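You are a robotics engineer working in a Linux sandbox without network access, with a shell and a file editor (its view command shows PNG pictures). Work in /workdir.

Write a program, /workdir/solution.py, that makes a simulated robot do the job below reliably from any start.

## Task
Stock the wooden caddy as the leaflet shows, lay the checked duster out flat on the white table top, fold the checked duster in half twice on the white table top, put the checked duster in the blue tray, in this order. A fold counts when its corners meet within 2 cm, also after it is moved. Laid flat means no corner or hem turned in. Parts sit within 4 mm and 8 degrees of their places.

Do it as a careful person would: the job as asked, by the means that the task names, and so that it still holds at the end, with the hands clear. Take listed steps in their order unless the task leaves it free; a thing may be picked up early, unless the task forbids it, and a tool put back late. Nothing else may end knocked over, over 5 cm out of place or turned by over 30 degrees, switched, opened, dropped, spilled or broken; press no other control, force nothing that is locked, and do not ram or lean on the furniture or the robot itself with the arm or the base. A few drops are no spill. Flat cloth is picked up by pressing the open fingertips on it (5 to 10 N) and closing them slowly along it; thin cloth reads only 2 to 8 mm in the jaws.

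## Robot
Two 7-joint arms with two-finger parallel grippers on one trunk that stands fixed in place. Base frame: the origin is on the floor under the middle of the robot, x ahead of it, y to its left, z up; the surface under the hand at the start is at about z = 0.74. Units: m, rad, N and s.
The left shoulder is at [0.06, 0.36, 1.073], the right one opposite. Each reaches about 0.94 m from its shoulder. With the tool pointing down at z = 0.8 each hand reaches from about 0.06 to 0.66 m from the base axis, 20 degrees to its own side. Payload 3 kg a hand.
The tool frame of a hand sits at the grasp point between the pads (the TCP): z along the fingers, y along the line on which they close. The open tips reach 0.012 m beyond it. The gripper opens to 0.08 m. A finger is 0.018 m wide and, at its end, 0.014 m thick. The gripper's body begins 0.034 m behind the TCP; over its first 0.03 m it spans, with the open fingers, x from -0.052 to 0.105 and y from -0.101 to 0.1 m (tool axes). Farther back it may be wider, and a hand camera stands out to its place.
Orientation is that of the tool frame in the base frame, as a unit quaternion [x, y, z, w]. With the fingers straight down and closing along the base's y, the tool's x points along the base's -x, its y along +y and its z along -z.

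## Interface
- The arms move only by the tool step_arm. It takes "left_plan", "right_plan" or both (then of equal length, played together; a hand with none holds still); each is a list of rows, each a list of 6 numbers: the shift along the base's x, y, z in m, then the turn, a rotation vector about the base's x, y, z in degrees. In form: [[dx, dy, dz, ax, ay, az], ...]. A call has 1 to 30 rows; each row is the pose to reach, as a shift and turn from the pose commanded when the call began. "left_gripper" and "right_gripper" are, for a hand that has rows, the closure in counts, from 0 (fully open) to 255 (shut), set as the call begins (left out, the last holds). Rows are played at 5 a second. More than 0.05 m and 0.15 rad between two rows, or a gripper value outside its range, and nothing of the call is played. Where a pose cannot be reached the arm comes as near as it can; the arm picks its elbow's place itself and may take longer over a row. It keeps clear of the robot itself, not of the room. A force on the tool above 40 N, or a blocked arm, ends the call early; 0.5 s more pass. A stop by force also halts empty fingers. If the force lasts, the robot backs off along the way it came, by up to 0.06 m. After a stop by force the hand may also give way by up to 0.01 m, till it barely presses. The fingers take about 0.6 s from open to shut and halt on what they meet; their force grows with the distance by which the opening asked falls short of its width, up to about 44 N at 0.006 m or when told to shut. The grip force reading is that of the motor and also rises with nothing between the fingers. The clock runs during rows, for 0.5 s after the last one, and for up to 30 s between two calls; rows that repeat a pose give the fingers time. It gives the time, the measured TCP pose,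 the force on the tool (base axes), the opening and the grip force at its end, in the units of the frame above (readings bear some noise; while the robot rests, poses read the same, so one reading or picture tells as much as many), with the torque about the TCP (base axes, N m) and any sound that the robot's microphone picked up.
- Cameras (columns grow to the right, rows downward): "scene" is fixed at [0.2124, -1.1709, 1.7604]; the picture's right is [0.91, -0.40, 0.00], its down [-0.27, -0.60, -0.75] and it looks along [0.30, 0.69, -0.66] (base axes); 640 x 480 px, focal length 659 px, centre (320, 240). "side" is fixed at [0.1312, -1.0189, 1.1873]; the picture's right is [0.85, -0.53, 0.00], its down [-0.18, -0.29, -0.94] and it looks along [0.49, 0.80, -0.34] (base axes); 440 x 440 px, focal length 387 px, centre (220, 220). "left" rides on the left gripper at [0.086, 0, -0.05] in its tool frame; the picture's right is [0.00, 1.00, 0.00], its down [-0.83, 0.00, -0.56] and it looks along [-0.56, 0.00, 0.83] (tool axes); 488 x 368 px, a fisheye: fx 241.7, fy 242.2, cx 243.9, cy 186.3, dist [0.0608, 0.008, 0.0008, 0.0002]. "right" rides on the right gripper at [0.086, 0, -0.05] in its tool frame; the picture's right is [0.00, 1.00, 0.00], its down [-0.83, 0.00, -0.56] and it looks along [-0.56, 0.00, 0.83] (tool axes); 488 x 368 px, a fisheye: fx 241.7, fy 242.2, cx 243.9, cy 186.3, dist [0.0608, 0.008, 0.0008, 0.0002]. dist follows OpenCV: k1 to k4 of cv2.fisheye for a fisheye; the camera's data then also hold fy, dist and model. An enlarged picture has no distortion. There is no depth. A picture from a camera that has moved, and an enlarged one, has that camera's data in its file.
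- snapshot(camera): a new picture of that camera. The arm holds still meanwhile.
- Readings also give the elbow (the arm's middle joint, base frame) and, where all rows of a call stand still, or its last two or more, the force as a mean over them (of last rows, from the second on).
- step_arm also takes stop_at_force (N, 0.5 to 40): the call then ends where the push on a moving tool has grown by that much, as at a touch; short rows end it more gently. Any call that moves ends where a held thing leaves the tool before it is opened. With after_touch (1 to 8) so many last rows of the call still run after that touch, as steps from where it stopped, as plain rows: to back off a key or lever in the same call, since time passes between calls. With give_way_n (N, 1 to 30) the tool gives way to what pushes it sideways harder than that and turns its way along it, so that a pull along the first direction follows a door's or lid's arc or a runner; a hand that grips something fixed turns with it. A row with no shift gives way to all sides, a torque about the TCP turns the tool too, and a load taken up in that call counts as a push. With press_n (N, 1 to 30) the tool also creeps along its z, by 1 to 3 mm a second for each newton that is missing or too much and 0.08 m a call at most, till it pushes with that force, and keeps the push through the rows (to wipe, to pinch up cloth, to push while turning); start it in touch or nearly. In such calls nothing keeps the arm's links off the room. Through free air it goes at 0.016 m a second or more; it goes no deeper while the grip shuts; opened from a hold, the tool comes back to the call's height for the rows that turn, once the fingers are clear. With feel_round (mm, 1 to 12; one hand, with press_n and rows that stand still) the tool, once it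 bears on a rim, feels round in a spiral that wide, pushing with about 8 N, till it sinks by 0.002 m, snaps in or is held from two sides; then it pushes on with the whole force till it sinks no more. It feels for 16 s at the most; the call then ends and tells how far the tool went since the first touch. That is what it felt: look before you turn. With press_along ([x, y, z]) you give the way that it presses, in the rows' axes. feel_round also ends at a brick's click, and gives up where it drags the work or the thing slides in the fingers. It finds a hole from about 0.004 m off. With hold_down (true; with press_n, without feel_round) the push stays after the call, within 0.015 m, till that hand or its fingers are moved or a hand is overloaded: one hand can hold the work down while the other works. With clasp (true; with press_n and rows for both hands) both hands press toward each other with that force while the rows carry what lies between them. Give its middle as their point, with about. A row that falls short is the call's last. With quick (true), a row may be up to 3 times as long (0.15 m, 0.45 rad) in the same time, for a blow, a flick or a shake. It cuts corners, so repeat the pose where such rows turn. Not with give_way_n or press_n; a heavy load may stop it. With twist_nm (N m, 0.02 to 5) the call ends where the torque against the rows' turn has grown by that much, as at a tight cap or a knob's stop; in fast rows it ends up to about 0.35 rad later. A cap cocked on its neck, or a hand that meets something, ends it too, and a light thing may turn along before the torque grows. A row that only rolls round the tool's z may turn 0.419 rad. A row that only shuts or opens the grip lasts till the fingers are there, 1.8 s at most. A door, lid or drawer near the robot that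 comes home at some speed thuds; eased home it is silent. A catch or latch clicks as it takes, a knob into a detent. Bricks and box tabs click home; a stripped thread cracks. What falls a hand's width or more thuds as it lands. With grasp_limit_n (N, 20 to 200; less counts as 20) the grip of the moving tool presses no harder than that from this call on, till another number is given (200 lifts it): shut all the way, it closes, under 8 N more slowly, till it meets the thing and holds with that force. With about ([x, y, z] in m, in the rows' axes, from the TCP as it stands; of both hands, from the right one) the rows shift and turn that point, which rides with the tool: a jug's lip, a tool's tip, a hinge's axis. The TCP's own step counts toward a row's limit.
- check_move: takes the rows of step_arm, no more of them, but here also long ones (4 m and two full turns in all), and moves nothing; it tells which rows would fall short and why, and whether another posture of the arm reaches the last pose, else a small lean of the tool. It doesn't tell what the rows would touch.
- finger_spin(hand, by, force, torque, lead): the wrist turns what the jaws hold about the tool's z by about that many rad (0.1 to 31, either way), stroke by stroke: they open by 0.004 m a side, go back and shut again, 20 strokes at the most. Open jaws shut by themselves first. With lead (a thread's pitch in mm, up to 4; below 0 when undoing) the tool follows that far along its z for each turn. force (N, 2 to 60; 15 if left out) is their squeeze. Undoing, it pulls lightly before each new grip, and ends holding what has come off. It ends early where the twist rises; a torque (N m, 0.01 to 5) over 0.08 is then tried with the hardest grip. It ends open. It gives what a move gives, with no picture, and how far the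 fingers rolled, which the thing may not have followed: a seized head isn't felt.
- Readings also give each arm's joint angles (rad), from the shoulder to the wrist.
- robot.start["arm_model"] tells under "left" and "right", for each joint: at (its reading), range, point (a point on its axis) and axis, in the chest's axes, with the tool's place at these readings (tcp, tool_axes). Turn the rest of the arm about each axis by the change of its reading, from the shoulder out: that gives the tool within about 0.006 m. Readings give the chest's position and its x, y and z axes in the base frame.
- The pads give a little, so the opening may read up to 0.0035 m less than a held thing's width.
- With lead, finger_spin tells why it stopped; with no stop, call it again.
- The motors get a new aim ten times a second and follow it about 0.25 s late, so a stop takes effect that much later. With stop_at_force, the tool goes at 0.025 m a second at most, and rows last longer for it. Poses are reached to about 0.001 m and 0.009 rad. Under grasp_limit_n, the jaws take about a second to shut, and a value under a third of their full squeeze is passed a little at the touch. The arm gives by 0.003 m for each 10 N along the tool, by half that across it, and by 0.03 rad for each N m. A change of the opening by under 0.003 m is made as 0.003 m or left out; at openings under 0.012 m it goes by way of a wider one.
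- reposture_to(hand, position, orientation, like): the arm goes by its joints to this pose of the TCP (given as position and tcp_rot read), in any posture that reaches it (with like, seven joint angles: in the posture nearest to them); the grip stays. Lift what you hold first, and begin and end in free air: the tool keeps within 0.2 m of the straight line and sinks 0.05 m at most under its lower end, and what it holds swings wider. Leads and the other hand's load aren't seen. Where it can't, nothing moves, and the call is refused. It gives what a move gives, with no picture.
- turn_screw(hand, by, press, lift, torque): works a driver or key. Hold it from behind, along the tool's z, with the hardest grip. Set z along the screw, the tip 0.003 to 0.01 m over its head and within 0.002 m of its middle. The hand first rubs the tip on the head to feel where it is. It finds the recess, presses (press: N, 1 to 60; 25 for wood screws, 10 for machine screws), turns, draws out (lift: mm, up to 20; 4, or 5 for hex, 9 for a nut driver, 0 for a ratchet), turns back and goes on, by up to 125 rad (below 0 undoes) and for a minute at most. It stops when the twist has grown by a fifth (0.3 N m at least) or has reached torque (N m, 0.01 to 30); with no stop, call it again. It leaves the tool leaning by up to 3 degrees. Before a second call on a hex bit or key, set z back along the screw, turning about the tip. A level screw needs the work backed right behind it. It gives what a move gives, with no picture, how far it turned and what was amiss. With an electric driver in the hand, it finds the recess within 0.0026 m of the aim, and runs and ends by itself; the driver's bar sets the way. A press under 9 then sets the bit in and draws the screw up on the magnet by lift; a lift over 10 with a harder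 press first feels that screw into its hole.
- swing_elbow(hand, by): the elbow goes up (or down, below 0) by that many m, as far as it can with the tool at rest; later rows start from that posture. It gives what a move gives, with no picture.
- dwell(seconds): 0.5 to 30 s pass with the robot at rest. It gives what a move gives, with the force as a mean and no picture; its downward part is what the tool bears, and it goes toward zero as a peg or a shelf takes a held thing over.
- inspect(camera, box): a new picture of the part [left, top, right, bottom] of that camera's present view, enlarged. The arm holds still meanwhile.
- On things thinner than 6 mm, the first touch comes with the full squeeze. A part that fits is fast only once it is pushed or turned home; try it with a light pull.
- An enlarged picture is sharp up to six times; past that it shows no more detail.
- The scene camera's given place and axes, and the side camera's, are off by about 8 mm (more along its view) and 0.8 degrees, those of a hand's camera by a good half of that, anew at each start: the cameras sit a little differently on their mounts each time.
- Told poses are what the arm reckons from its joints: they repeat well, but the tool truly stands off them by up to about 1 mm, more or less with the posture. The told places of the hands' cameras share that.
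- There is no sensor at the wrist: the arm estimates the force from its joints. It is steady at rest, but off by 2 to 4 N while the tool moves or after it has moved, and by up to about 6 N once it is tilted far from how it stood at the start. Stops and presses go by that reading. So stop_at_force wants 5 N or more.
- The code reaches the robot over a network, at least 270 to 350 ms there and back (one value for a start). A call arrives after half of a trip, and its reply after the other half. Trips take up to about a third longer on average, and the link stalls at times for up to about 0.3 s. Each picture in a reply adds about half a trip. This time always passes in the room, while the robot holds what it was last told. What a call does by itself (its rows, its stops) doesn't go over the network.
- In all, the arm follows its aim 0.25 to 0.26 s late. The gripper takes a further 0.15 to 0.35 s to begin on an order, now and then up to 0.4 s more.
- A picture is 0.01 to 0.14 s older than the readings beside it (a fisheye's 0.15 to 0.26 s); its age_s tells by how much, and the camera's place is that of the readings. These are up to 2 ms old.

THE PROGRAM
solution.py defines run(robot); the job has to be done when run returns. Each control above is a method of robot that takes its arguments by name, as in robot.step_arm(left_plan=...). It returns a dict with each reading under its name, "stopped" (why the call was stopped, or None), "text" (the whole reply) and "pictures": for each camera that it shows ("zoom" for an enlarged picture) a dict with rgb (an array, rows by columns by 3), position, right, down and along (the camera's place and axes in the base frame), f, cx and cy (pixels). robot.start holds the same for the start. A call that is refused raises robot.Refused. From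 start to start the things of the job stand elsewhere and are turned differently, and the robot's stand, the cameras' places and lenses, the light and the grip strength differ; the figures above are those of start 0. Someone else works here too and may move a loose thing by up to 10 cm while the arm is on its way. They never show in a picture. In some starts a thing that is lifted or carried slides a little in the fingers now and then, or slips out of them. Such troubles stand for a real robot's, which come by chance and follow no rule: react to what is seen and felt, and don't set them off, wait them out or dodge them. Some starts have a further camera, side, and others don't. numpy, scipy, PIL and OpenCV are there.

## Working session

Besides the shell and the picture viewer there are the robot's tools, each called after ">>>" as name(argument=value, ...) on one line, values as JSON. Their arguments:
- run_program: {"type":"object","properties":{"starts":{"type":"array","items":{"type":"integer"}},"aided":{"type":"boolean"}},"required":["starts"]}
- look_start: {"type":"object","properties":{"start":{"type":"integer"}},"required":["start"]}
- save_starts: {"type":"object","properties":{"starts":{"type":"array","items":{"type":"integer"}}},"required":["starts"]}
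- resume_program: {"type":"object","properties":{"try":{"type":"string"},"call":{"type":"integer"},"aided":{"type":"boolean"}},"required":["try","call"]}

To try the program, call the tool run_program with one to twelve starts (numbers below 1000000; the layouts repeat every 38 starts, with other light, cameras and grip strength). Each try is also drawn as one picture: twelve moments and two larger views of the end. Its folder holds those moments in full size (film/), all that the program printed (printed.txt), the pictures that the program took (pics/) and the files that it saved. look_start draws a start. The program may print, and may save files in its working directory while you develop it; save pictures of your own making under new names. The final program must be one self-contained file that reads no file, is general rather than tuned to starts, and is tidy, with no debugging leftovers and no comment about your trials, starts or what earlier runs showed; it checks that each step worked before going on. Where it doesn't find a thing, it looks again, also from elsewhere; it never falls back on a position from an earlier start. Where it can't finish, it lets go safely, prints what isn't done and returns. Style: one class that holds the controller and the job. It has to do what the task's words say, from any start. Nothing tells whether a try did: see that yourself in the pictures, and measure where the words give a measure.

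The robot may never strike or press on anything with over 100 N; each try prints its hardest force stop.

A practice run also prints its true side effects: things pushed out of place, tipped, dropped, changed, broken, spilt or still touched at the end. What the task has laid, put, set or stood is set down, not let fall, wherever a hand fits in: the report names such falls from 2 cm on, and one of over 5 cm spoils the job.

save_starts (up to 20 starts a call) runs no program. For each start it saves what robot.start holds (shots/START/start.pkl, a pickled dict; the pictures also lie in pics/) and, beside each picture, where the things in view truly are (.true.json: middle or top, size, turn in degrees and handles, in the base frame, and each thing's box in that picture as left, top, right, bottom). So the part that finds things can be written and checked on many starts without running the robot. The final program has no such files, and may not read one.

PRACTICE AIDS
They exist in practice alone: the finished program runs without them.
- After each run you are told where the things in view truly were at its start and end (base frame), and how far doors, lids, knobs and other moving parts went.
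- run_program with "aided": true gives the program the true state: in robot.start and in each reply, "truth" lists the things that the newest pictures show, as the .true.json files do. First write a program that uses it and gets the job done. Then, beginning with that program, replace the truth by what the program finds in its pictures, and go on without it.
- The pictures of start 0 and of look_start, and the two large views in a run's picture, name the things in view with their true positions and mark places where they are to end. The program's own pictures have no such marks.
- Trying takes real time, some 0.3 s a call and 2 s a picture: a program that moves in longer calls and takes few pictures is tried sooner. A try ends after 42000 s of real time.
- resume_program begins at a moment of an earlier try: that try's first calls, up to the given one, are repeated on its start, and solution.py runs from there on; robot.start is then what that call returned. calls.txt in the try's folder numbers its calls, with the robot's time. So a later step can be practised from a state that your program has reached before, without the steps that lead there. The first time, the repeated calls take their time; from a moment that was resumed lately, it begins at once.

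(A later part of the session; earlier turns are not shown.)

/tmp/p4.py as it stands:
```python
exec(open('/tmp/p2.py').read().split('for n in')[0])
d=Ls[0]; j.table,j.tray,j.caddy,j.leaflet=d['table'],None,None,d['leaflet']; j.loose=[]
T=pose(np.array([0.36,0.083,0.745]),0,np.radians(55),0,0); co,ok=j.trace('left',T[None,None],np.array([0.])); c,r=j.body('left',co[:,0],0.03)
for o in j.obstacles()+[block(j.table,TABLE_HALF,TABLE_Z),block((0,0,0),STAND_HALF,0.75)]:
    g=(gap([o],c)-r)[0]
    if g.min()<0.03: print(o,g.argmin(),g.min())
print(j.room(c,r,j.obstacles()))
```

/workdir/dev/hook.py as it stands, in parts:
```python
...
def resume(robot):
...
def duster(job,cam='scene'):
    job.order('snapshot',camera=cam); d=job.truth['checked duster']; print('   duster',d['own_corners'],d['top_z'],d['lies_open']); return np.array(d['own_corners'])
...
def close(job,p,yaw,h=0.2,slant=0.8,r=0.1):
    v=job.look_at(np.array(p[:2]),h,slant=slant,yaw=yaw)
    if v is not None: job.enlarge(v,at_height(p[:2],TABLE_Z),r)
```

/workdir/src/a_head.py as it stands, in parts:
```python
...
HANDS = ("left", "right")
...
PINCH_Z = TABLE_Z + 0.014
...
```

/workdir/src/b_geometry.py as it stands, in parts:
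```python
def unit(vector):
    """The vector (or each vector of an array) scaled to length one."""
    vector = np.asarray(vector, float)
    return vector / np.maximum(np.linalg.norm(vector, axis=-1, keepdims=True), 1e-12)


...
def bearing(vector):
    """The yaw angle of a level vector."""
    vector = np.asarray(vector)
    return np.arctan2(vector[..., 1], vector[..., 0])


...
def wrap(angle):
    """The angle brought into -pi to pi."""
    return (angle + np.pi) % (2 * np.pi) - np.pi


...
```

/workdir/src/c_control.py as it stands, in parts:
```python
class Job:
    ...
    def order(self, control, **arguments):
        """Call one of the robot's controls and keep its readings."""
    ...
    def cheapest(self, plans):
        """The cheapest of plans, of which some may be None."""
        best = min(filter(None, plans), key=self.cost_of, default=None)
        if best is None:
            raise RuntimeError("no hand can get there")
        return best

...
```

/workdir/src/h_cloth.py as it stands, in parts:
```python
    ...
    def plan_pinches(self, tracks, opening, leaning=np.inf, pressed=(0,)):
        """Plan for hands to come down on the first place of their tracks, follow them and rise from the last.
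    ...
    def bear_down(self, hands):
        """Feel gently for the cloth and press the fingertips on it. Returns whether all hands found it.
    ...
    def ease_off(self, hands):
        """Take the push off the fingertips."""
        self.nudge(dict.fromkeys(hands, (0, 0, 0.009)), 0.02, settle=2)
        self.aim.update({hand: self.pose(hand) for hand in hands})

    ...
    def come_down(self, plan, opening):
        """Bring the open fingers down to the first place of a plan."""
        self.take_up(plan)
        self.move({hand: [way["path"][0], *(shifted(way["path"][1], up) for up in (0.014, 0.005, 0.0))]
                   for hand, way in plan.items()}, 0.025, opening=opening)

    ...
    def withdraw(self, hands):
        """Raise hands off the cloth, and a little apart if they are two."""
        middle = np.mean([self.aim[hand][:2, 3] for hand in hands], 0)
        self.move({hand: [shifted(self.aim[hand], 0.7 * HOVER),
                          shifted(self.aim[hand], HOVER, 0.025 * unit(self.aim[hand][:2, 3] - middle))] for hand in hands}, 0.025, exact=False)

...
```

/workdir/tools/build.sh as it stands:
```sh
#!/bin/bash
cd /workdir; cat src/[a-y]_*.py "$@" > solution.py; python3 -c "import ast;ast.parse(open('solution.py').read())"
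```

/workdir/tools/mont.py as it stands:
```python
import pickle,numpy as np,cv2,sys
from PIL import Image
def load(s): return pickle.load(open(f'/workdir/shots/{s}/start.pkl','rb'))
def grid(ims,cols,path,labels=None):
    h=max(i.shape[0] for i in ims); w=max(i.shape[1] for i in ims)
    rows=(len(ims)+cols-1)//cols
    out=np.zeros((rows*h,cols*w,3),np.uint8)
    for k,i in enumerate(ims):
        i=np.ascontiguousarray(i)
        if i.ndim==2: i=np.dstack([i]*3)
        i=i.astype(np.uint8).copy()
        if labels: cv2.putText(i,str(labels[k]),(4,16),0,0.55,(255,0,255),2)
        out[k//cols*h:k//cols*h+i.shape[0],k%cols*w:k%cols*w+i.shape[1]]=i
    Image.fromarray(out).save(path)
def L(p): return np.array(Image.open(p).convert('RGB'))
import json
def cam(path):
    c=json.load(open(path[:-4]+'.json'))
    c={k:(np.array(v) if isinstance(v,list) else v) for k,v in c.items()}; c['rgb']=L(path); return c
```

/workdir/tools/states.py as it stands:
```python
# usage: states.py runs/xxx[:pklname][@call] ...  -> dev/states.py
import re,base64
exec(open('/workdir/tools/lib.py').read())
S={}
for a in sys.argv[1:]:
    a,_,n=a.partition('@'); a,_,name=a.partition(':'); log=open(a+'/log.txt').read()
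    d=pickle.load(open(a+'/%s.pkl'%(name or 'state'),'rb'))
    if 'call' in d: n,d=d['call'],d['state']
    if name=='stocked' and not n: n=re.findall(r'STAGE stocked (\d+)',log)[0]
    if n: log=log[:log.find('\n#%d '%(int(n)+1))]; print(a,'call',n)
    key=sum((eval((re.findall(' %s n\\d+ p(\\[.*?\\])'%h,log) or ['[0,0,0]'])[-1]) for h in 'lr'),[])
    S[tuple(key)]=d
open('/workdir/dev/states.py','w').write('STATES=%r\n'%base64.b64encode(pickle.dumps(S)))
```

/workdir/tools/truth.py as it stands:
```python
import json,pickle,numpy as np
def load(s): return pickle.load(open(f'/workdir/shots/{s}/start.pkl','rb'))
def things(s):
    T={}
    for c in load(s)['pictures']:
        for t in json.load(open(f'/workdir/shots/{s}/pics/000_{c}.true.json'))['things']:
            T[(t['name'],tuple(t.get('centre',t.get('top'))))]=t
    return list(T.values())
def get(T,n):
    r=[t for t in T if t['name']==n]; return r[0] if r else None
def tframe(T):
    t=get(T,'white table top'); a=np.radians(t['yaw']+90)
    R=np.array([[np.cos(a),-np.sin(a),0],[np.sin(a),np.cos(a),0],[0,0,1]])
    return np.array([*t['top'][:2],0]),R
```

```bash
cd /workdir && cat tools/lg.sh; grep -n "DUSTER 31" -A400 runs/112_start266/log.txt | grep -E "DUSTER|  P |overhangs|Trouble|weave|excess|STAGE|drift" | cut -c1-230
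```

```text
#!/bin/bash
for r in "$@"; do echo "== $r"; grep "^  P\|drift\|overhangs\|Trouble\|STAGE\|limit\|Error\|READY\|^X" $r/log.txt | sed 's/, / /g; s/\. / /g; s/  */ /g' | uniq -c | sed 's/^ *1 //' | cut -c1-180; done
939:  DUSTER 31 [[0.664, -0.033], [0.357, -0.055], [0.353, -0.058], [0.661, -0.029]] adj [308.   8. 309.   5.] 0.753 0.51
941-  excess [-2.2242  5.5242  9.7316  3.9848]
942-  overhangs [13.044  12.0794]
945-  P start [[-13, -4, 2], [-17, -7, -4], [292, 8, 1], [294, 4, 2]] l [  8. -24.  55.] w79.9 r [   8. -197.   56.] w79.9 draw 0
955-  P shut [[16, -10, 37], [14, -13, 35], [294, 7, 1], [296, 3, 2]] l [ 17. -23.  16.] w2.6 r [  17. -196.   17.] w2.6 draw 0
961-  drift [ 0.9172 -1.7883] -0.032 1.8508703
962-  P apex [[136, -3, 160], [135, -6, 158], [297, 7, 1], [298, 3, 2]] l [136. -17. 139.] w2.6 r [ 143. -190.  146.] w2.6 draw 0
967-  P over [[275, 3, 33], [275, 0, 31], [309, 5, 1], [312, 0, 2]] l [276. -11.  11.] w2.6 r [ 283. -184.   12.] w3.0 draw 0
975-  DUSTER 32 [[0.681, -0.035], [0.675, -0.029], [0.672, -0.03], [0.678, -0.03]] adj [8. 4. 7. 6.] 0.755 0.26
977-  excess [6.3217 5.9212 4.2583 1.8791]
978-  weave [np.float64(0.9578921121163484), np.float64(0.9442720762943441)]
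982-  DUSTER 33 [[0.681, -0.035], [0.675, -0.029], [0.672, -0.03], [0.678, -0.03]] adj [8. 4. 7. 6.] 0.755 0.26
984-  excess [5.8337 5.8719 4.4893 2.0213]
985-  overhangs [-318.3449 -315.1503]
1001-  DUSTER 34 [[0.363, -0.175], [0.369, -0.181], [0.372, -0.179], [0.366, -0.179]] adj [8. 5. 7. 5.] 0.755 0.27
1003-  excess [3.9666 3.1099 4.3253 5.6082]
1004-  overhangs [6.3792 9.3556]
1017-  DUSTER 35 [[0.362, -0.177], [0.368, -0.183], [0.371, -0.181], [0.365, -0.182]] adj [9. 5. 8. 6.] 0.755 0.27
1019-  excess [4.3218 3.5677 3.8209 5.2453]
1020-  overhangs [10.5446  9.9626]
1035-  DUSTER 36 [[0.362, -0.177], [0.368, -0.183], [0.371, -0.181], [0.365, -0.182]] adj [9. 5. 8. 6.] 0.755 0.27
1037-  excess [3.468  4.7198 5.0983 6.2759]
1038-  overhangs [ 9.7418 10.4183]
1042-  P start [[-14, 4, 1], [-5, 0, 5], [-11, -1, 0], [-8, -2, 2]] l [  9. 187.  59.] w79.5 r [ 8. 15. 59.] w40.0 draw 0
1052-  P shut [[16, 2, 32], [18, -2, 33], [-1, -3, 1], [17, -3, 31]] l [ 17. 186.  19.] w4.1 r [17. 15. 19.] w3.7 draw 0
1054-  P hang [[109, 1, 203], [111, -2, 204], [115, 149, 27], [110, -3, 202]] l [110. 187. 190.] w4.1 r [110.  15. 190.] w3.7 draw 0
1059-  P over [[107, -247, 29], [109, -251, 29], [238, -105, 5], [108, -252, 27]] l [110. -63.  16.] w4.1 r [ 108. -234.   15.] w3.7 draw 0
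1068-  DUSTER 37 [[0.474, -0.424], [0.479, -0.43], [0.483, -0.429], [0.619, -0.276]] adj [  8.   5. 205. 207.] 0.768 0.25
1070-  excess [ 2.7864  3.2818 -6.4961  9.5361]
1071-  weave [np.float64(0.9208798884758043), np.float64(0.7861481121394172)]
1072-STAGE stowed 0.20812736485142935
1084-STAGE home 0.2088947103207737
```

```bash
cd /workdir/tools && cat seq.py && python3 seq.py 4 400 ../runs/112_start266 20 22 26 31 32 34 36 37
```

```text
# seq.py cols size run k... : top views at one scale, with the pinches that followed
exec(open('/workdir/tools/lib.py').read())
import re,os
cols,size=int(sys.argv[1]),int(sys.argv[2]); ims=[]; R=float(os.environ.get('R',0.28))
for a in sys.argv[3:]:
    if not a.isdigit(): r='/workdir/runs/'+a; log=open(r+'/log.txt').read(); continue
    d=undump(r+'/dust%02d.pkl'%int(a)); O=d['outline']; c=(O.min(0)+O.max(0))/2; st=2*R/size
    im=topshow(sample(d['views'][-1],level_grid(c,R,st,TABLE_Z+0.003))*1.2); n=len(im)
    px=lambda p:tuple(np.int32(np.round((n-1)/2-(np.array(p)[1::-1]-c[::-1])/st)).tolist())
    if d['truth']:
        for k,p in enumerate(d['truth']['own_corners']): cv2.circle(im,px(p),3,(0,255,0) if k%2 else (0,160,255),-1)
    seg=log.split('  DUSTER %d '%int(a))[1].split('  DUSTER')[0]
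    for l in [l for l in seg.split('\n') if 'press_n' in l][:1]:
        for p in re.findall(r' p(\[.*?\])',l): cv2.circle(im,px(eval(p)),6,(0,0,255),2)
    cv2.putText(im,r.split('start')[1]+'.'+a+' '+' '.join(re.findall(r'taut (\S+)',seg)+re.findall(r'  act (\S+)',seg)),(2,14),0,0.5,(255,0,255),2); ims.append(cv2.resize(im,(size,size)))
montage(ims,cols,'/workdir/view/a.png')
```

View /workdir/view/a.png

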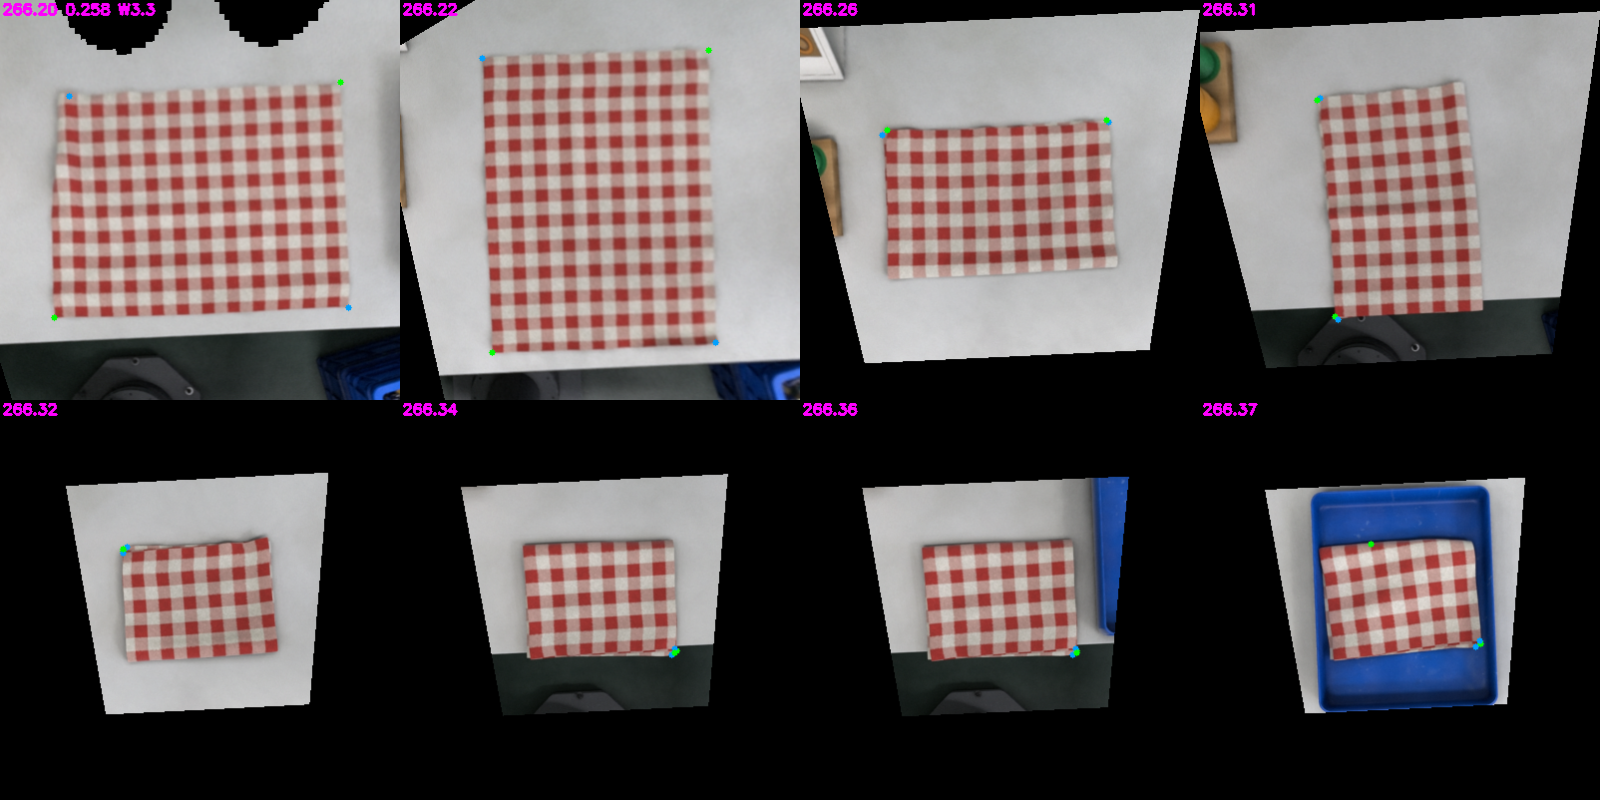

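```bash
cd /workdir && cat tools/stw.py; python3 tools/stw.py 100 s | cut -c1-170; ls -tr dev | tr '\n' ' '
```

```text
import sys,re,ast,glob,numpy as np
kind=sys.argv[2]
for f in sorted(glob.glob('runs/*/log.txt')):
    if int(f[5:8])<int(sys.argv[1]): continue
    L=open(f).read().split('\n'); k=None
    for l in L:
        if l.startswith('  P start'):
            S=np.array(ast.literal_eval(re.search(r'\[\[.*?\]\]',l).group())); m=S[:,0].max(); k='1' if m>360 else '2' if m>250 else 's'; n=4 if k=='s' else 2
        if k!=kind: continue
        if l.startswith('  P shut'):
            T=np.array(ast.literal_eval(re.search(r'\[\[.*?\]\]',l).group()))[:n]; o=np.argsort(T[:,2])
            print('\n'+f[5:17].replace('start',''),'x',S[o,0],'y',S[o,1],'z',S[o,2],'-> z',T[o,2],*re.findall(r'w([\d.]+)',l),l.split()[-1],'MISS' if T[:,2].min()<7 else '',end=' ')
        if l.startswith('  P hang') or l.startswith('  P apex'): print('|',*re.findall(r'w([\d.]+)',l),end='')
print()

101_195 x [ -4  -7  -6 -11] y [-2 -3  8 -2] z [ 1  3 11  9] -> z [19 30 34 36] 5.1 5.5 0  | 4.3 4.3
101_201 x [-2 -6 -9 -6] y [ 0 -5  1  3] z [1 2 3 6] -> z [15 24 31 32] 5.2 6.7 23  | 4.3 4.3
101_226 x [ -7  -1  -9 -13] y [-1 -4  3  2] z [1 6 2 3] -> z [18 25 28 34] 5.3 4.2 0  | 4.1 4.1
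107_232 x [ -7  -9  -3 -14] y [-3 -2 -3  8] z [2 5 8 2] -> z [19 28 28 30] 6.0 5.3 0  | 4.3 4.3
107_235 x [  2  -1  -3 -13] y [-6 -7  6  6] z [1 3 6 3] -> z [ 5 21 32 36] 4.8 3.4 0 MISS | 4.0 3.2
107_240 x [ -8 -10  -6 -11] y [ 2  0 -2  0] z [ 0  2 10  3] -> z [20 27 31 32] 5.0 5.3 0  | 4.1 4.1
107_242 x [ -4  -5  -4 -11] y [-1  0  3 -3] z [1 2 8 7] -> z [ 1 18 26 28] 3.8 4.2 0 MISS | 2.9 3.5
107_243 x [ -8  -9  -5 -13] y [ 1 -1  0  1] z [ 1  2 14  9] -> z [18 26 34 37] 5.0 6.3 2  | 4.0 4.0
107_245 x [  4   4  -7 -12] y [-2 -3  5  0] z [ 1  4 12 -1] -> z [ 5  8 29 31] 4.0 2.8 0 MISS 
107_245 x [ -2  -2 -12 -16] y [-2 -2  4  0] z [ 3  5 13  8] -> z [17 24 39 40] 4.0 4.7 0  | 4.0 4.0
107_249 x [  4  12 -11  10] y [-4  4 -2  3] z [ 1  2 21 30] -> z [ 1  2 34 35] 2.6 3.0 0 MISS 
107_249 x [ 15   3 -14  -4] y [ 9 -4 -4  0] z [ 2  1  6 24] -> z [ 1  1 29 32] 2.6 2.6 0 MISS 
107_249 x [  0  13 -16  -8] y [-4  9 -4 -1] z [ 1  2  9 23] -> z [ 1  2 34 36] 7.6 3.0 0 MISS 
107_249 x [  6  -6   3 -12] y [15 -1 -7 -7] z [ 2  1 17  0] -> z [12 20 28 37] 3.0 5.3 0  
107_249 x [  7  -4   1 -15] y [17 -2 -9 -6] z [ 2  1 16  3] -> z [14 19 31 39] 4.0 5.9 0  | 4.0 4.3
107_250 x [ -3  -5  -6 -11] y [-2 -1  5 -2] z [1 3 7 4] -> z [19 25 35 36] 4.3 5.2 0  | 4.0 4.2
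107_255 x [ -9   2  -7 -11] y [ 5 -1 -1 -3] z [0 9 0 3] -> z [22 27 29 34] 5.2 6.7 0  | 4.3 4.3
112_191 x [-12  -5 -11 -13] y [ 2  0 -1  0] z [0 9 7 5] -> z [30 37 38 39] 4.2 4.2 0  | 4.2 4.2
112_241 x [-12 -11 -13  -8] y [-5  3  2  0] z [0 2 3 7] -> z [36 41 47 48] 3.0 4.2 0  
112_241 x [-13 -14 -16 -15] y [-7  4  2  1] z [-3 -1  0  6] -> z [40 43 48 60] 4.2 4.6 0  | 4.2 4.6
112_266 x [-11  -8 -14  -5] y [-1 -2  4  0] z [0 2 1 5] -> z [ 1 31 32 33] 4.1 3.7 0 MISS | 4.1 3.7
112_268 x [-11   2 -10 -11] y [  9   2 -11   0] z [ 1 12 -2 20] -> z [29 33 39 46] 3.8 3.5 16  
112_268 x [-14  -1 -14 -14] y [ 8  1 -9  0] z [-2 11 -3 14] -> z [35 36 43 48] 4.2 3.8 16  | 4.2 3.8
112_269 x [-11  -5 -11 -13] y [ 1 -1 -2  1] z [1 8 3 3] -> z [32 40 41 42] 4.1 4.4 0  | 4.1 4.3
112_270 x [ -6 -14   0 -14] y [ 2 -1 -2  1] z [-12   1  10   3] -> z [20 46 48 54] 3.9 5.9 0  | 3.9 5.5
112_271 x [-15 -17 -14 -11] y [ 1 -2  1  0] z [-2  6  7  9] -> z [32 37 38 39] 4.1 4.1 0  | 4.1 4.1
112_272 x [-13  -4  -3 -15] y [-1 -7  5  3] z [1 3 8 2] -> z [31 36 39 42] 4.3 4.3 0  | 4.3 4.3
112_273 x [ -6 -10  -8 -14] y [-8 -6  5  9] z [-2  4  8  7] -> z [23 31 33 39] 4.2 4.2 0  | 4.2 4.2
e1.py e2.py cam.py e3.py e4.py kin.py e5.py base.py e6.py e7.py e8.py e9.py e10.py e11.py h.py e12.py r2.py r4.py r3.py c1.py c2.py c3.py c4.py c5.py c6.py c7.py c8.py c9.py c10.py c11.py c12.py c13.py f1.py c14.py c15.py c16.py c17.py c18.py c19.py c20.py c21.py f2.py c23.py c22.py f3.py d1.py d2.py d3.py f4.py d4.py f6.py f7.py g0.py g1.py g3.py g2.py g4.py p1.py p2.py p3.py p4.py f5.py r1.py hook.py r0.py s1.py states.py 
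```

```bash
cd /workdir && for f in f1 f2 f3 f4 f6 f7 g0 g2 g3 g4 d1 d2 d3 d4; do echo "--- $f $(date -r dev/$f.py +%d_%H:%M) $(wc -l < dev/$f.py)"; grep -o -E "job\.(stow|plan_stow|fold[a-z_]*|[a-z_]*tray[a-z_]*|pinch|hook[a-z_]*|slide|iron[a-z_]*)" dev/$f.py | sort | uniq | tr '\n' ' '; echo; done; for d in src_060 src_074 src_078 src_080 src_087 src_091 src_094 src_100; do echo "== $d"; grep -h -A1 -E "def (plan_stow|stow|fold|plan_fold|iron|smooth|press)[a-z_]*\(" $d/*.py | grep '"""' | cut -c1-170; done
```

```text
--- f1 04_02:28 15
job.drag_tray job.see_tray job.tray 
--- f2 04_05:34 17
job.drag_tray job.fold job.see_tray job.stow job.tray 
--- f3 04_08:36 15
job.drag_tray job.fold job.see_tray job.stow job.tray 
--- f4 04_10:01 22
job.drag_tray job.fold job.folding job.see_tray job.tray 
--- f6 04_12:28 33
job.drag_tray job.fold job.see_tray job.stow job.tray 
--- f7 04_13:28 34
job.drag_tray job.fold job.pinch job.see_tray job.tray 
--- g0 04_15:20 76

--- g2 04_18:44 25
job.hook_places 
--- g3 04_18:44 10
job.stow 
--- g4 04_19:00 3

--- d1 04_09:15 12
job.slide 
--- d2 04_09:34 28

--- d3 04_09:50 29
job.fold 
--- d4 04_10:54 32

== src_060
        """Lift a sheet by the thread that halves its first side, and draw it up over the table's edge, folded.
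        """Plan to pinch the folded duster behind its last fold and draw it in over the near rim of a tray."""
        """Put the folded duster in the tray: at its home if both hands get there, else beside the duster."""
== src_074
        """Lift a sheet by the line that halves its first side, and draw it up over the table's edge, folded.
        """Plan to pinch the folded duster behind its last fold and draw it in over the near rim of a tray."""
        """Put the folded duster in the tray: at its home if both hands get there, else beside the duster."""
== src_078
        """Lift a sheet by the line that halves its first side, and draw it up over the table's edge, folded.
        """Plan to pinch the folded duster behind its last fold and draw it in over the near rim of a tray."""
        """Put the folded duster in the tray: at its home if both hands get there, else beside the duster."""
== src_080
        """Lift a sheet by the line that halves its first side, and draw it up over the table's edge, folded.
        """Plan to pinch the folded duster behind its last fold and draw it in over the near rim of a tray."""
        """Put the folded duster in the tray: at its home if both hands get there, else beside the duster."""
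== src_087
        """Plan to lift a sheet by the line that halves its first side, insets inside its near and its far edge."""
        """Lift a sheet by its middle line, and draw it up over the table's edge, folded.
        """Plan to pinch the folded duster behind its last fold and draw it in over the near rim of a tray."""
        """Put the folded duster in the tray: at its home if both hands get there, else beside the duster."""
== src_091
        """Plan to hook up a sheet's near hem at the table's edge, carry it over and lay it on the far one."""
        """A place for a sheet of these half sides, its near hem just over the table's edge, at which the hands can fold it."""
        """Fold the duster, a sheet of these half sides, across its length."""
        """Plan to pinch the folded duster behind its last fold and draw it in over the near rim of a tray."""
        """Put the folded duster in the tray: at its home if both hands get there, else beside the duster."""
== src_094
        """Plan to hook up a sheet's near hem at the table's edge, carry it over and lay it on the far one.
        """A place for a sheet of these half sides, its near hem just over the table's edge, at which the hands can fold it."""
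        """Fold the duster, a sheet of these half sides and at least this thickness, across its length."""
        """Plan to pinch the folded duster behind its last fold and draw it in over the near rim of a tray."""
        """Put the folded duster in the tray: at its home if both hands get there, else beside the duster."""
== src_100
        """Plan to hook up a sheet's near hem at the table's edge, carry it over and lay it on the far one.
        """A place for a sheet of these half sides, its near hem just over the table's edge, at which the hands can fold it."""
        """Fold the duster, a sheet of these half sides and at least this thickness, across its length."""
        """Plan to hook up the folded duster by its last fold, carry it hanging and trail it out in a tray."""
        """Places side by side for the folded duster and the tray, at which the hands can put the one in the other."""
        """Draw the tray up beside the folded duster and put that in."""
```

```bash
cd /workdir && cat > tools/sp.py <<'EOF'
# sp.py runs... : per look after flat: the pair gaps / spread, corner heights, and events
import sys,re,pickle,numpy as np
for r in sys.argv[1:]:
    out=''; on=False
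    for l in open(r+'/log.txt'):
        if l.startswith('  flat True'): on=True; out+='\n   F'
        elif l.startswith('  act'): on=False
        elif not on: continue
        elif l.startswith('  DUSTER'):
            k=int(l.split()[1]); D=np.array(pickle.load(open(r+'/dust%02d.pkl'%k,'rb'))['truth']['own_corners'])*1000
            a=np.linalg.norm(D-np.roll(D,-1,0),axis=1); m=np.linalg.norm(D[:,None]-D,axis=-1).max(); z='z'+','.join('%d'%v for v in np.sort(D[:,2]-740)[2:])
            out+=' %d:'%k+(z if a.min()>250 else '%d/%d%s'%(*a[a<200][:2],z) if m>250 else '<%d%s>'%(m,z))
        elif l.startswith('  P shut'): out+=' HOOK'
        elif l.startswith('Trouble'): out+=' !'+l.split()[-1]
    print(r[5:],out)
EOF
python3 tools/sp.py runs/107* runs/112* | grep -B1 "^   F.*HOOK" | grep -v "^--" | cut -c1-330
```

```text
107_start232 
   F 10:z4,5 11:z4,5 HOOK 12:12/4z5,7 13:12/4z5,6 HOOK 14:<17z5,9> 15:<17z5,9> 16:<16z5,8> 17:<16z5,8> 18:<16z5,8> 19:<17z5,8> 20:<16z5,8> HOOK 21:<16z10,11>
107_start235 
   F 7:z1,2 8:z1,2 9:z1,2 HOOK 10:8/3z3,3 11:8/3z3,3 HOOK !missed 12:2/2z6,8 13:2/2z5,7 HOOK 14:<17z3,6> 15:<17z3,6> 16:<18z3,6> 17:<18z3,6> HOOK 18:<186z6,8>
107_start240 
   F 7:z3,5 8:z2,5 HOOK 9:3/7z4,10 10:2/8z3,10 HOOK 11:<9z3,10> 12:<9z3,10> 13:<10z3,10> 14:<10z3,10> HOOK 15:<12z7,16>
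107_start242 
   F 6:z1,10 7:z1,6 8:z1,2 HOOK 9:2/12z3,3 10:2/10z3,3 11:2/11z3,3 HOOK 12:<12z10,10> 13:<12z10,10> 14:<10z7,8> 15:<10z7,8> 16:<10z7,8> HOOK 17:<147z12,18> 18:<147z12,18> 19:<147z12,18> !belong 20:<146z11,18>
107_start243 
   F 9:z6,9 10:z5,7 HOOK 11:6/9z5,11 12:6/9z5,10 13:6/8z5,8 HOOK 14:<12z9,13> 15:<12z9,13> 16:<13z9,14> 17:<13z9,14> 18:<13z9,14> 19:<13z9,14> HOOK 20:<8z10,12>
107_start245 
   F 9:z1,5 10:z1,6 11:z1,5 HOOK 12:10/7z11,12 13:10/7z10,12 HOOK 14:<17z4,13> 15:<17z4,13> 16:<17z4,12> 17:<16z4,12> 18:<16z4,12> HOOK !missed 19:<15z8,13> HOOK 20:<14z9,17>
107_start249 
   F 6:z3,12 7:z4,12 HOOK 8:11/8z1,2 9:11/10z2,3 10:11/10z2,3 HOOK 11:<30z22,30> 12:<30z22,30> 13:<30z20,30> 14:<30z21,30> 15:<30z21,30> HOOK !missed 16:<32z6,23> 17:<32z6,24> HOOK !missed 18:<32z9,23> HOOK !missed !taken 19:<32z7,21>
   F 40:z3,12 41:z3,10 42:z3,10 HOOK 43:17/14z3,12 44:17/16z3,12 45:17/13z3,7 HOOK 46:<29z2,16> 47:<29z2,16> 48:<27z2,17> 49:<28z2,17> 50:<28z2,17> HOOK !missed 51:<31z3,16> 52:<31z3,16> HOOK 53:<30z16,21>
107_start250 
   F 5:z3,5 6:z2,6 HOOK 7:3/10z3,4 8:3/10z3,4 9:2/10z3,3 HOOK 10:<11z4,8> 11:<11z4,8> 12:<11z4,7> 13:<10z4,7> 14:<10z4,7> HOOK 15:<8z12,13>
107_start255 
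   F 10:z4,9 11:z4,9 12:z1,9 HOOK 13:7/2z2,3 14:7/3z1,3 15:6/3z2,3 HOOK 16:<14z3,9> 17:<14z3,9> 18:<15z3,8> 19:<15z3,9> 20:<15z3,9> HOOK 21:<16z8,12>
112_start191 
   F 9:z1,12 10:z1,11 11:z1,12 HOOK 12:7/14z5,15 13:7/7z5,8 HOOK 14:<7z7,8> 15:<7z7,8> 16:<11z7,9> 17:<11z7,9> HOOK 18:<10z10,11>
112_start241 
   F 10:z2,9 11:z1,8 12:z1,8 HOOK 13:8/5z5,6 14:8/4z5,6 15:7/5z4,6 HOOK 16:<9z4,7> 17:<9z4,7> 18:<9z3,7> 19:<9z3,7> HOOK !missed 20:<13z0,5> 21:<12z0,6> HOOK 22:<10z10,11>
112_start266 
   F 23:z3,10 24:z2,8 25:z2,8 HOOK 26:10/4z2,5 27:10/4z2,5 28:10/5z2,4 HOOK !missed 29:7/4z1,2 30:7/5z2,2 31:7/5z2,2 HOOK 32:<10z2,5> 33:<10z2,5> 34:<10z2,5> 35:<10z2,5> 36:<10z2,5> HOOK 37:<208z6,8>
112_start268 
   F 7:z2,15 8:z1,14 9:z1,13 HOOK 10:14/11z1,1 11:13/11z1,1 12:15/10z1,1 HOOK 13:<23z13,21> 14:<23z13,21> 15:<25z13,21> 16:<24z12,20> 17:<24z12,20> HOOK !missed 18:<22z12,14> 19:<21z11,14> HOOK 20:<22z16,19>
112_start269 
   F 12:z1,8 13:z1,8 14:z1,8 HOOK 15:11/3z3,5 16:11/3z3,5 17:11/3z3,5 HOOK 18:<11z4,10> 19:<11z4,10> 20:<10z3,8> 21:<10z3,8> HOOK 22:<12z7,13>
112_start270 
   F 25:z1,11 26:z1,6 27:z1,8 HOOK 28:17/5z6,18 29:15/6z6,16 30:15/5z6,16 HOOK 31:<17z11,12> 32:<17z11,12> 33:<23z3,10> 34:<23z3,10> HOOK 35:<26z22,22>
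   F 11:z1,7 12:z1,7 !one 13:z1,7
   F 15:z1,7 16:z1,7 HOOK 17:9/8z4,11 18:7/8z3,10 HOOK 19:<8z8,9> 20:<8z8,9> 21:<10z7,9> 22:<11z7,9> 23:<11z7,9> HOOK 24:<6z13,14>
112_start272 
   F 9:z2,8 10:z1,8 11:z1,8 HOOK 12:14/3z2,4 13:14/3z3,4 14:14/4z3,3 HOOK 15:<13z3,9> 16:<13z3,9> 17:<13z3,8> 18:<14z3,8> 19:<14z3,8> 20:<14z3,8> HOOK 21:<14z7,12>
112_start273 
   F 10:z3,6 11:z2,6 !stopped 12:z3,6 !stopped 13:z3,6 14:z1,5 HOOK 15:6/6z3,5 16:5/6z3,4 17:5/6z3,4 HOOK !missed 18:5/5z2,5 19:5/5z3,5 HOOK 20:<18z7,8> 21:<18z7,8> 22:<20z7,8> 23:<20z7,8> 24:<20z7,8> HOOK 25:<19z11,12>
112_start274 
   F 7:z8,12 8:z8,12 9:z8,12 HOOK 10:15/9z4,10 11:16/8z4,10 12:16/7z4,10 HOOK !missed 13:18/20z2,5 14:20/19z2,5 HOOK !missed 15:20/17z2,5 16:22/17z2,5 HOOK !missed !taken 17:22/18z2,5
```

```bash
cd /workdir && cat tools/curl.py; cat > tools/curl2.py <<'EOF'
import sys,re,glob,pickle,numpy as np
R={}
for f in sorted(glob.glob('runs/*/log.txt')):
    if int(f[5:8])<74: continue
    r=f[:-8]; s=int(r.split('start')[1]); Z=[]
    for l in open(f):
        if l.startswith('  P shut'): break
        if l.startswith('  DUSTER') and float(l.split()[-1])>0.97:
            try: D=np.array(pickle.load(open(r+'/dust%02d.pkl'%int(l.split()[1]),'rb'))['truth']['own_corners'])*1000
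            except Exception: continue
            a,b=D[1,:2]-D[0,:2],D[2,:2]-D[1,:2]
            z=('+' if a[0]*b[1]-a[1]*b[0]>0 else '-')+','.join('%d'%round(v-740) for v in D[:,2])
            if not Z or Z[-1][0]!=z[0]: Z.append(z)
    if Z: R.setdefault(s%38,[]).append('%s_%d '%(r[5:8],s)+' '.join(Z[:3]))
for k in sorted(R): print(k,' | '.join(R[k][-4:]))
EOF
python3 tools/curl2.py | cut -c1-200
```

```text
import sys,glob,pickle,numpy as np,re
for r in sys.argv[1:]:
    out=[]
    acts={}; n=0
    for l in open(r+'/log.txt'):
        if l.startswith('  DUSTER'): n=int(l.split()[1])
        if l.startswith('  act'): acts[n]=l.split()[1][:1]
        if l.startswith('STAGE flat'): acts[n]='F'
    for f in sorted(glob.glob(r+'/dust*.pkl')):
        k=int(f[-6:-4])
        if k not in acts: continue
        d=pickle.load(open(f,'rb'))['truth']
        if d['lies_open']>0.7: out.append('%d%s%s'%(k,np.round((np.array(d['own_corners'])[:,2]-0.74)*1000).astype(int).clip(-1,99).tolist(),acts[k]))
    print(r[5:],' '.join(out).replace(', ',','))
0 081_38 +1,1,3,1 | 101_190 -1,14,4,1 | 112_266 +1,1,1,1 -10,3,1,1
1 081_39 -1,1,16,19 | 112_191 -1,1,12,1
2 074_2 +1,1,1,1 | 081_40 -1,1,5,1 | 082_78 +1,4,1,1 | 112_268 -1,1,2,15
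3 075_3 -1,1,9,1 +1,1,2,1 | 076_3 -1,1,9,1 | 077_3 -1,1,9,1 | 112_269 -1,1,1,8
4 081_42 -9,1,0,-1 | 107_232 +1,4,5,1 | 112_270 -1,14,6,1 +1,1,4,1 -1,1,11,1
5 074_5 -1,17,1,1 | 081_43 -1,1,5,1 | 101_195 +3,3,1,2 | 112_271 +14,1,1,1 -1,1,1,7
6 081_44 -5,1,13,4 | 101_196 -2,1,2,2 +6,12,1,1 -1,1,7,1 | 112_272 +1,8,2,1
7 081_45 +4,1,1,1 | 107_235 -1,1,1,2 | 112_273 -1,1,3,6
8 094_160 +1,1,1,1 | 112_274 -1,8,12,1
9 081_47 -1,1,1,1 | 101_199 -1,1,6,1
11 101_201 +1,1,1,1 -1,1,4,19
12 107_240 -5,1,3,1
13 078_13 +3,2,1,1 -1,1,2,1 +2,1,1,1 | 112_241 +1,2,1,9
14 078_14 -1,1,5,1 | 107_242 +10,1,1,1
15 107_243 -6,1,9,1
16 078_16 +1,13,1,1 | 094_168 +1,1,1,1
17 078_17 +1,2,1,4 | 107_245 +5,1,1,1
18 101_208 +1,3,1,2
19 078_19 +1,1,1,1
20 078_20 -2,1,4,1 | 101_210 -1,1,12,5 +11,1,1,13
21 107_249 +3,12,1,1
22 078_22 +1,9,1,1 | 107_250 +1,3,5,1
23 078_23 +1,-9,-2,13 | 094_175 -6,1,1,1
24 107_252 -1,8,1,1
25 101_215 -5,1,1,1
26 080_26 -1,1,2,1 | 094_178 +13,6,1,1
27 080_27 -4,1,8,1 +1,3,1,1 | 082_103 +1,2,1,1 | 082_141 +2,1,5,1 -1,1,1,4 +8,2,4,3 | 107_255 +4,1,1,9
28 080_28 +11,1,1,1 -1,12,2,1 | 094_180 +1,7,1,1
29 080_29 -4,1,4,1 | 094_181 +1,9,1,1 -1,1,7,10
31 080_31 -1,1,4,8 | 094_183 +3,1,1,1
32 080_32 -1,1,3,1
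33 080_33 -9,1,3,1 | 094_185 -1,1,6,2
34 090_148 -1,1,10,9 | 091_148 -1,1,10,9 | 092_148 -1,1,10,9 | 093_148 -1,1,10,9
35 080_35 -1,1,3,1 +1,1,1,1
36 082_150 +1,1,7,9 -1,1,2,1 | 101_226 -7,1,2,1
37 094_189 -9,1,2,8
```

```bash
cd /workdir && grep -n "DUSTER 6 " runs/112_start268/log.txt; cat dev/p4.py | head -30; cat > dev/i1.py <<'EOF'
def run(robot):
    job=resume(robot); job.draw=0
    try:
        D=duster(job); k=D[:,2].argmax(); out=unit(unit(D[k,:2]-D[k-1,:2])+unit(D[k,:2]-D[k-3,:2]))
        close(job,D[k],bearing(out)+(1.57 if abs(wrap(bearing(out)+1.57))<1.6 else -1.57),0.12,1.0,0.05)
        for inset,secs in ((0.005,0.5),(0.005,8),(0.02,8),(0.035,8)):
            p=D[k,:2]-inset*out
            plan=job.cheapest(job.plan_pinches({h:np.array([[*p,y,PINCH_Z+0.008]])},0.0,pressed=()) for h in HANDS for y in (bearing(out),))
            job.come_down(plan,0.0); job.bear_down(plan); job.order('dwell',seconds=secs); job.ease_off(plan); job.withdraw(plan)
            print('X',inset,secs); duster(job); job.order('dwell',seconds=5); duster(job)
        close(job,D[k],bearing(out)+(1.57 if abs(wrap(bearing(out)+1.57))<1.6 else -1.57),0.12,1.0,0.05)
    except Exception: traceback.print_exc(file=sys.stdout)
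EOF
python3 tools/states.py runs/112_start268:dust06 && tools/build.sh dev/hook.py dev/states.py dev/i1.py
```

```text
414:  DUSTER 6 [[0.836, -0.16], [0.524, -0.211], [0.442, 0.187], [0.749, 0.241]] adj [316. 406. 312. 411.] 0.755 1.0
def run(robot):
    job=resume(robot); follow=job.follow; old=job.lay_track
    def new(hold,end,hang,kind,heights):
        rows=old(hold,end,hang,kind,heights); rows[4]=[*to_base(end,[-hang+0.06,0,end[2]]),PINCH_Z+hang-0.035]; return rows
    for step,track in ((0.048,old),(0.048,new),(0.09,old),(0.09,new),(0.02,new)):
        job.lay_track=track
        def fast(plan,first,last,st,**o):
            if first==6: follow(plan,6,8,step,**({'quick':True} if step>0.05 else {})); first=8
            return follow(plan,first,last,st,**o)
        job.follow=fast
        job.order('snapshot',camera='scene'); C=ACW(job); k=np.argmin((C+np.roll(C,-1,0))[:,0])
        spots=C+INSET*sum(unit(np.roll(C,w,0)-C) for w in(1,-1)); hold=Hold(3,spots[[k,k-3]],0.265,True)
        try:
            job.spread(hold,*job.plan_spread(hold,TIP_SPAN)[1:],TIP_SPAN); o=job.see_duster(); job.slide(job.plan_slide(o),SLIDE_SPAN)
            job.order('snapshot',camera='scene'); D=TC(job); print('X',step,track.__name__,np.round(length(D-np.roll(D,-1,0))*1000))
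        except Exception as e: print('X',e); job.put_down()
runs/112_start268 call 329
```

>>> resume_program(try="112_start268", call=329, aided=true)

```text
start 268: the program ran to its end; ended at 782 s after 47 calls; force stops 0; side effects: none; picture: runs/113_start268/film.png
truly, at the start (base frame, m): wooden caddy middle [0.654, 0.505, 0.78], turned -78.0 degrees; white sleeving spool middle [0.438, 0.516, 0.762], turned -82.0 degrees; red sleeving spool middle [0.506, 0.689, 0.762], turned -5.0 degrees; yellow sleeving spool middle [0.484, 0.337, 0.762], turned 147.0 degrees; green sleeving spool middle [0.64, 0.674, 0.762], turned -92.0 degrees; blue terminal pot middle [0.64, 0.25, 0.764], turned -131.0 degrees; red terminal pot middle [0.447, 0.443, 0.764], turned -82.0 degrees; yellow terminal pot middle [0.745, 0.616, 0.764], turned -55.0 degrees; amber tape roll middle [0.373, 0.582, 0.749], turned -9.0 degrees; amber tape roll middle [0.5, 0.611, 0.749], turned 97.0 degrees; amber tape roll middle [0.526, 0.471, 0.749], turned 26.0 degrees; checked duster middle [0.682, 0.139, 0.765], its own corners [[0.567, 0.217, 0.741], [0.648, 0.151, 0.741], [0.817, 0.047, 0.743], [0.631, 0.052, 0.741]], 21% lying open; white table top top [0.785, 0.116, 0.74], turned -78.0 degrees; tray top [0.754, -0.284, 0.744], turned -69.0 degrees
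truly, at the end (base frame, m): wooden caddy middle [0.656, 0.504, 0.78], turned -81.0 degrees; white sleeving spool middle [0.676, 0.601, 0.78], turned -85.0 degrees; red sleeving spool middle [0.685, 0.54, 0.78], turned -137.0 degrees; yellow sleeving spool middle [0.695, 0.479, 0.78], turned 175.0 degrees; green sleeving spool middle [0.706, 0.419, 0.78], turned -114.0 degrees; blue terminal pot middle [0.614, 0.59, 0.77], turned -101.0 degrees; red terminal pot middle [0.622, 0.536, 0.77], turned -164.0 degrees; yellow terminal pot middle [0.632, 0.481, 0.77], turned 3.0 degrees; amber tape roll middle [0.639, 0.411, 0.805], turned -152.0 degrees; amber tape roll middle [0.639, 0.413, 0.786], turned 77.0 degrees; amber tape roll middle [0.638, 0.412, 0.767], turned 16.0 degrees; checked duster middle [0.639, 0.016, 0.741], its own corners [[0.836, -0.16, 0.741], [0.524, -0.211, 0.741], [0.442, 0.187, 0.742], [0.752, 0.244, 0.747]], 100% lying open; white table top top [0.785, 0.116, 0.74], turned -78.0 degrees; tray top [0.747, -0.441, 0.744], turned -78.0 degrees; caddy leaflet middle [0.925, 0.516, 0.873], turned -77.0 degrees
```

```bash
cd /workdir; grep -v "^#" runs/113*/log.txt | cut -c1-200; grep dwel runs/113*/log.txt | head -3; ls runs/113*/pics | tr '\n' ' '; cat tools/lib.py
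```

```text
   duster [[0.836, -0.16, 0.741], [0.524, -0.211, 0.741], [0.442, 0.187, 0.742], [0.749, 0.241, 0.755]] 0.755 1.0
X 0.005 0.5
   duster [[0.836, -0.16, 0.741], [0.524, -0.211, 0.741], [0.442, 0.187, 0.742], [0.752, 0.244, 0.747]] 0.748 1.0
   duster [[0.836, -0.16, 0.741], [0.524, -0.211, 0.741], [0.442, 0.187, 0.742], [0.752, 0.244, 0.747]] 0.748 1.0
X 0.005 8
   duster [[0.836, -0.16, 0.741], [0.524, -0.211, 0.741], [0.442, 0.187, 0.742], [0.752, 0.244, 0.747]] 0.748 1.0
   duster [[0.836, -0.16, 0.741], [0.524, -0.211, 0.741], [0.442, 0.187, 0.742], [0.752, 0.244, 0.747]] 0.748 1.0
X 0.02 8
   duster [[0.836, -0.16, 0.741], [0.524, -0.211, 0.741], [0.442, 0.187, 0.742], [0.752, 0.244, 0.747]] 0.748 1.0
   duster [[0.836, -0.16, 0.741], [0.524, -0.211, 0.741], [0.442, 0.187, 0.742], [0.752, 0.244, 0.747]] 0.748 1.0
X 0.035 8
   duster [[0.836, -0.16, 0.741], [0.524, -0.211, 0.741], [0.442, 0.187, 0.742], [0.752, 0.244, 0.747]] 0.748 1.0
   duster [[0.836, -0.16, 0.741], [0.524, -0.211, 0.741], [0.442, 0.187, 0.742], [0.752, 0.244, 0.747]] 0.748 1.0
#9 692.4/17 dwel   
#13 701.7/23 dwel   
#19 718.1/49 dwel   
377_zoom.json 377_zoom.png 378_scene.json 378_scene.png 380_left.json 380_left.png 381_zoom.json 381_zoom.png 389_scene.json 389_scene.png 391_scene.json 391_scene.png 399_scene.json 399_scene.png 401_scene.json 401_scene.png 409_scene.json 409_scene.png 411_scene.json 411_scene.png 419_scene.json 419_scene.png 421_scene.json 421_scene.png 423_left.json 423_left.png 424_zoom.json 424_zoom.png import sys,glob,types,pickle,time; sys.path.insert(0,'/workdir/tools')
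import numpy as np, cv2
import truth as TR
from mont import grid as montage, L
np.set_printoptions(precision=4,suppress=True,linewidth=170)
exec(''.join(open(f).read() for f in sorted(glob.glob('/workdir/src/[a-y]_*.py'))))
def job(s):
    return Job(types.SimpleNamespace(start=TR.load(s)))
def start_views(j): return [j.view_of(p,c) for c,p in j.robot.start['pictures'].items()]
def u8(im): return np.nan_to_num(im).clip(0,255).astype(np.uint8)
def topshow(im): return np.ascontiguousarray(u8(im).swapaxes(0,1)[::-1,::-1])
def unpack(x):
    if isinstance(x,dict): return {k:(v.astype(np.float32) if k in('image','whole') else unpack(v)) for k,v in x.items()}
    if isinstance(x,(list,tuple)): return [unpack(v) for v in x]
    return x
def undump(p): return unpack(pickle.load(open(p,'rb')))
class Fake:
    """kinematic stand-in for the robot"""
    class Refused(Exception): pass
    def __init__(s,n): s.start=TR.load(n); s.job=None; s.n=0
    def put(s,h,q):
        T=s.job.flange(h,q[None])[0]; return {h+'_position':T[:3,3],h+'_tcp_rot':Rotation.from_matrix(T[:3,:3]).as_quat(),h+'_joint angles':q,'stopped':None,'text':''}
    def reposture_to(s,hand,like,**k): s.n+=1; return s.put(hand,np.array(like))
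    def snapshot(s,camera): return {'pictures':{camera:s.start['pictures'][camera]}}
    def step_arm(s,**a):
        r={}
        for h in HANDS:
            if h+'_plan' in a:
                q=s.job.joints(h)[None]; T=s.job.aim[h]
                for row in a[h+'_plan']:
                    q,ok=s.job.solve(h,q,rigid(Rotation.from_rotvec(row[3:],degrees=True).as_matrix()@T[:3,:3],T[:3,3]+row[:3])[None],3)
                r.update(s.put(h,q[0]))
                if h+'_gripper' in a: r[h+'_gripper_width']=max(0.003,0.08*(1-a[h+'_gripper']/255))
        return r
def fake(n):
    r=Fake(n); r.job=Job(r); return r.job

def recal(j,S,more=()):
    for h in HANDS:
        V,c=S[h]; j.mount[h]=np.eye(4)
        for v in V: j.remount(v)
        j.fit_mount(h,V,j.track_features(V,c))
    for v in [*S['survey'],*more]: j.remount(v)

def truth_job(s):
    j=fake(s); T=TR.things(s); V=start_views(j)
    def pl(n):
        t=TR.get(T,n); return np.array([*t.get('centre',t.get('top'))[:2],np.radians(t['yaw']+90)])
    j.table=pl('white table top'); j.tray=pl('tray'); j.find_leaflet(V)
    for h in HANDS: j.park(h)
    j.caddy=pl('wooden caddy')
    for t in T:
        for sh in (SPOOL,POT,ROLL):
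            if sh.name in t['name']: j.loose.append(Part(t['name'].split()[0],sh,at_height(t['centre'],TABLE_Z)))
    j.T=T
    return j
exec(open('/workdir/dev/hook.py').read())
def pic_view(j,f):
    import json
    p=json.load(open(f[:-4]+'.json')); p['rgb']=L(f); cam=f.split('_')[-1][:-4]
    if cam in HANDS:
        told=rigid(np.transpose([p[a] for a in ('right','down','along')]),p['position']); s=j.robot.start; q=s['pictures'][cam]
        t0=rigid(np.transpose([q[a] for a in ('right','down','along')]),q['position']); T=told@np.linalg.inv(t0)@rigid(Rotation.from_quat(s[cam+'_tcp_rot']).as_matrix(),s[cam+'_position'])
        j.readings[cam+'_position']=T[:3,3]; j.readings[cam+'_tcp_rot']=Rotation.from_matrix(T[:3,:3]).as_quat()
        j.readings[cam+'_joint angles']=j.trace(cam,T[None,None],np.zeros(1))[0][0,0]; j.readings[OTHER[cam]+'_joint angles']=j.rest[OTHER[cam]]
    return j.view_of(p,cam)
def run_job(r,name='state'):
    j=fake(int(r.split('start')[-1])%38); d=pickle.load(open(r+'/%s.pkl'%name,'rb')); restore(j,d.get('state',d)); return j
```

```bash
cd /workdir && cat tools/mont.py | head -20; python3 -c "
import cv2,numpy as np
cv2.imwrite('view/a.png',np.hstack([cv2.resize(cv2.imread('runs/113_start268/pics/%d_zoom.png'%k),(500,500)) for k in (381,424)]))"
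```

```text
import pickle,numpy as np,cv2,sys
from PIL import Image
def load(s): return pickle.load(open(f'/workdir/shots/{s}/start.pkl','rb'))
def grid(ims,cols,path,labels=None):
    h=max(i.shape[0] for i in ims); w=max(i.shape[1] for i in ims)
    rows=(len(ims)+cols-1)//cols
    out=np.zeros((rows*h,cols*w,3),np.uint8)
    for k,i in enumerate(ims):
        i=np.ascontiguousarray(i)
        if i.ndim==2: i=np.dstack([i]*3)
        i=i.astype(np.uint8).copy()
        if labels: cv2.putText(i,str(labels[k]),(4,16),0,0.55,(255,0,255),2)
        out[k//cols*h:k//cols*h+i.shape[0],k%cols*w:k%cols*w+i.shape[1]]=i
    Image.fromarray(out).save(path)
def L(p): return np.array(Image.open(p).convert('RGB'))
import json
def cam(path):
    c=json.load(open(path[:-4]+'.json'))
    c={k:(np.array(v) if isinstance(v,list) else v) for k,v in c.items()}; c['rgb']=L(path); return c
```

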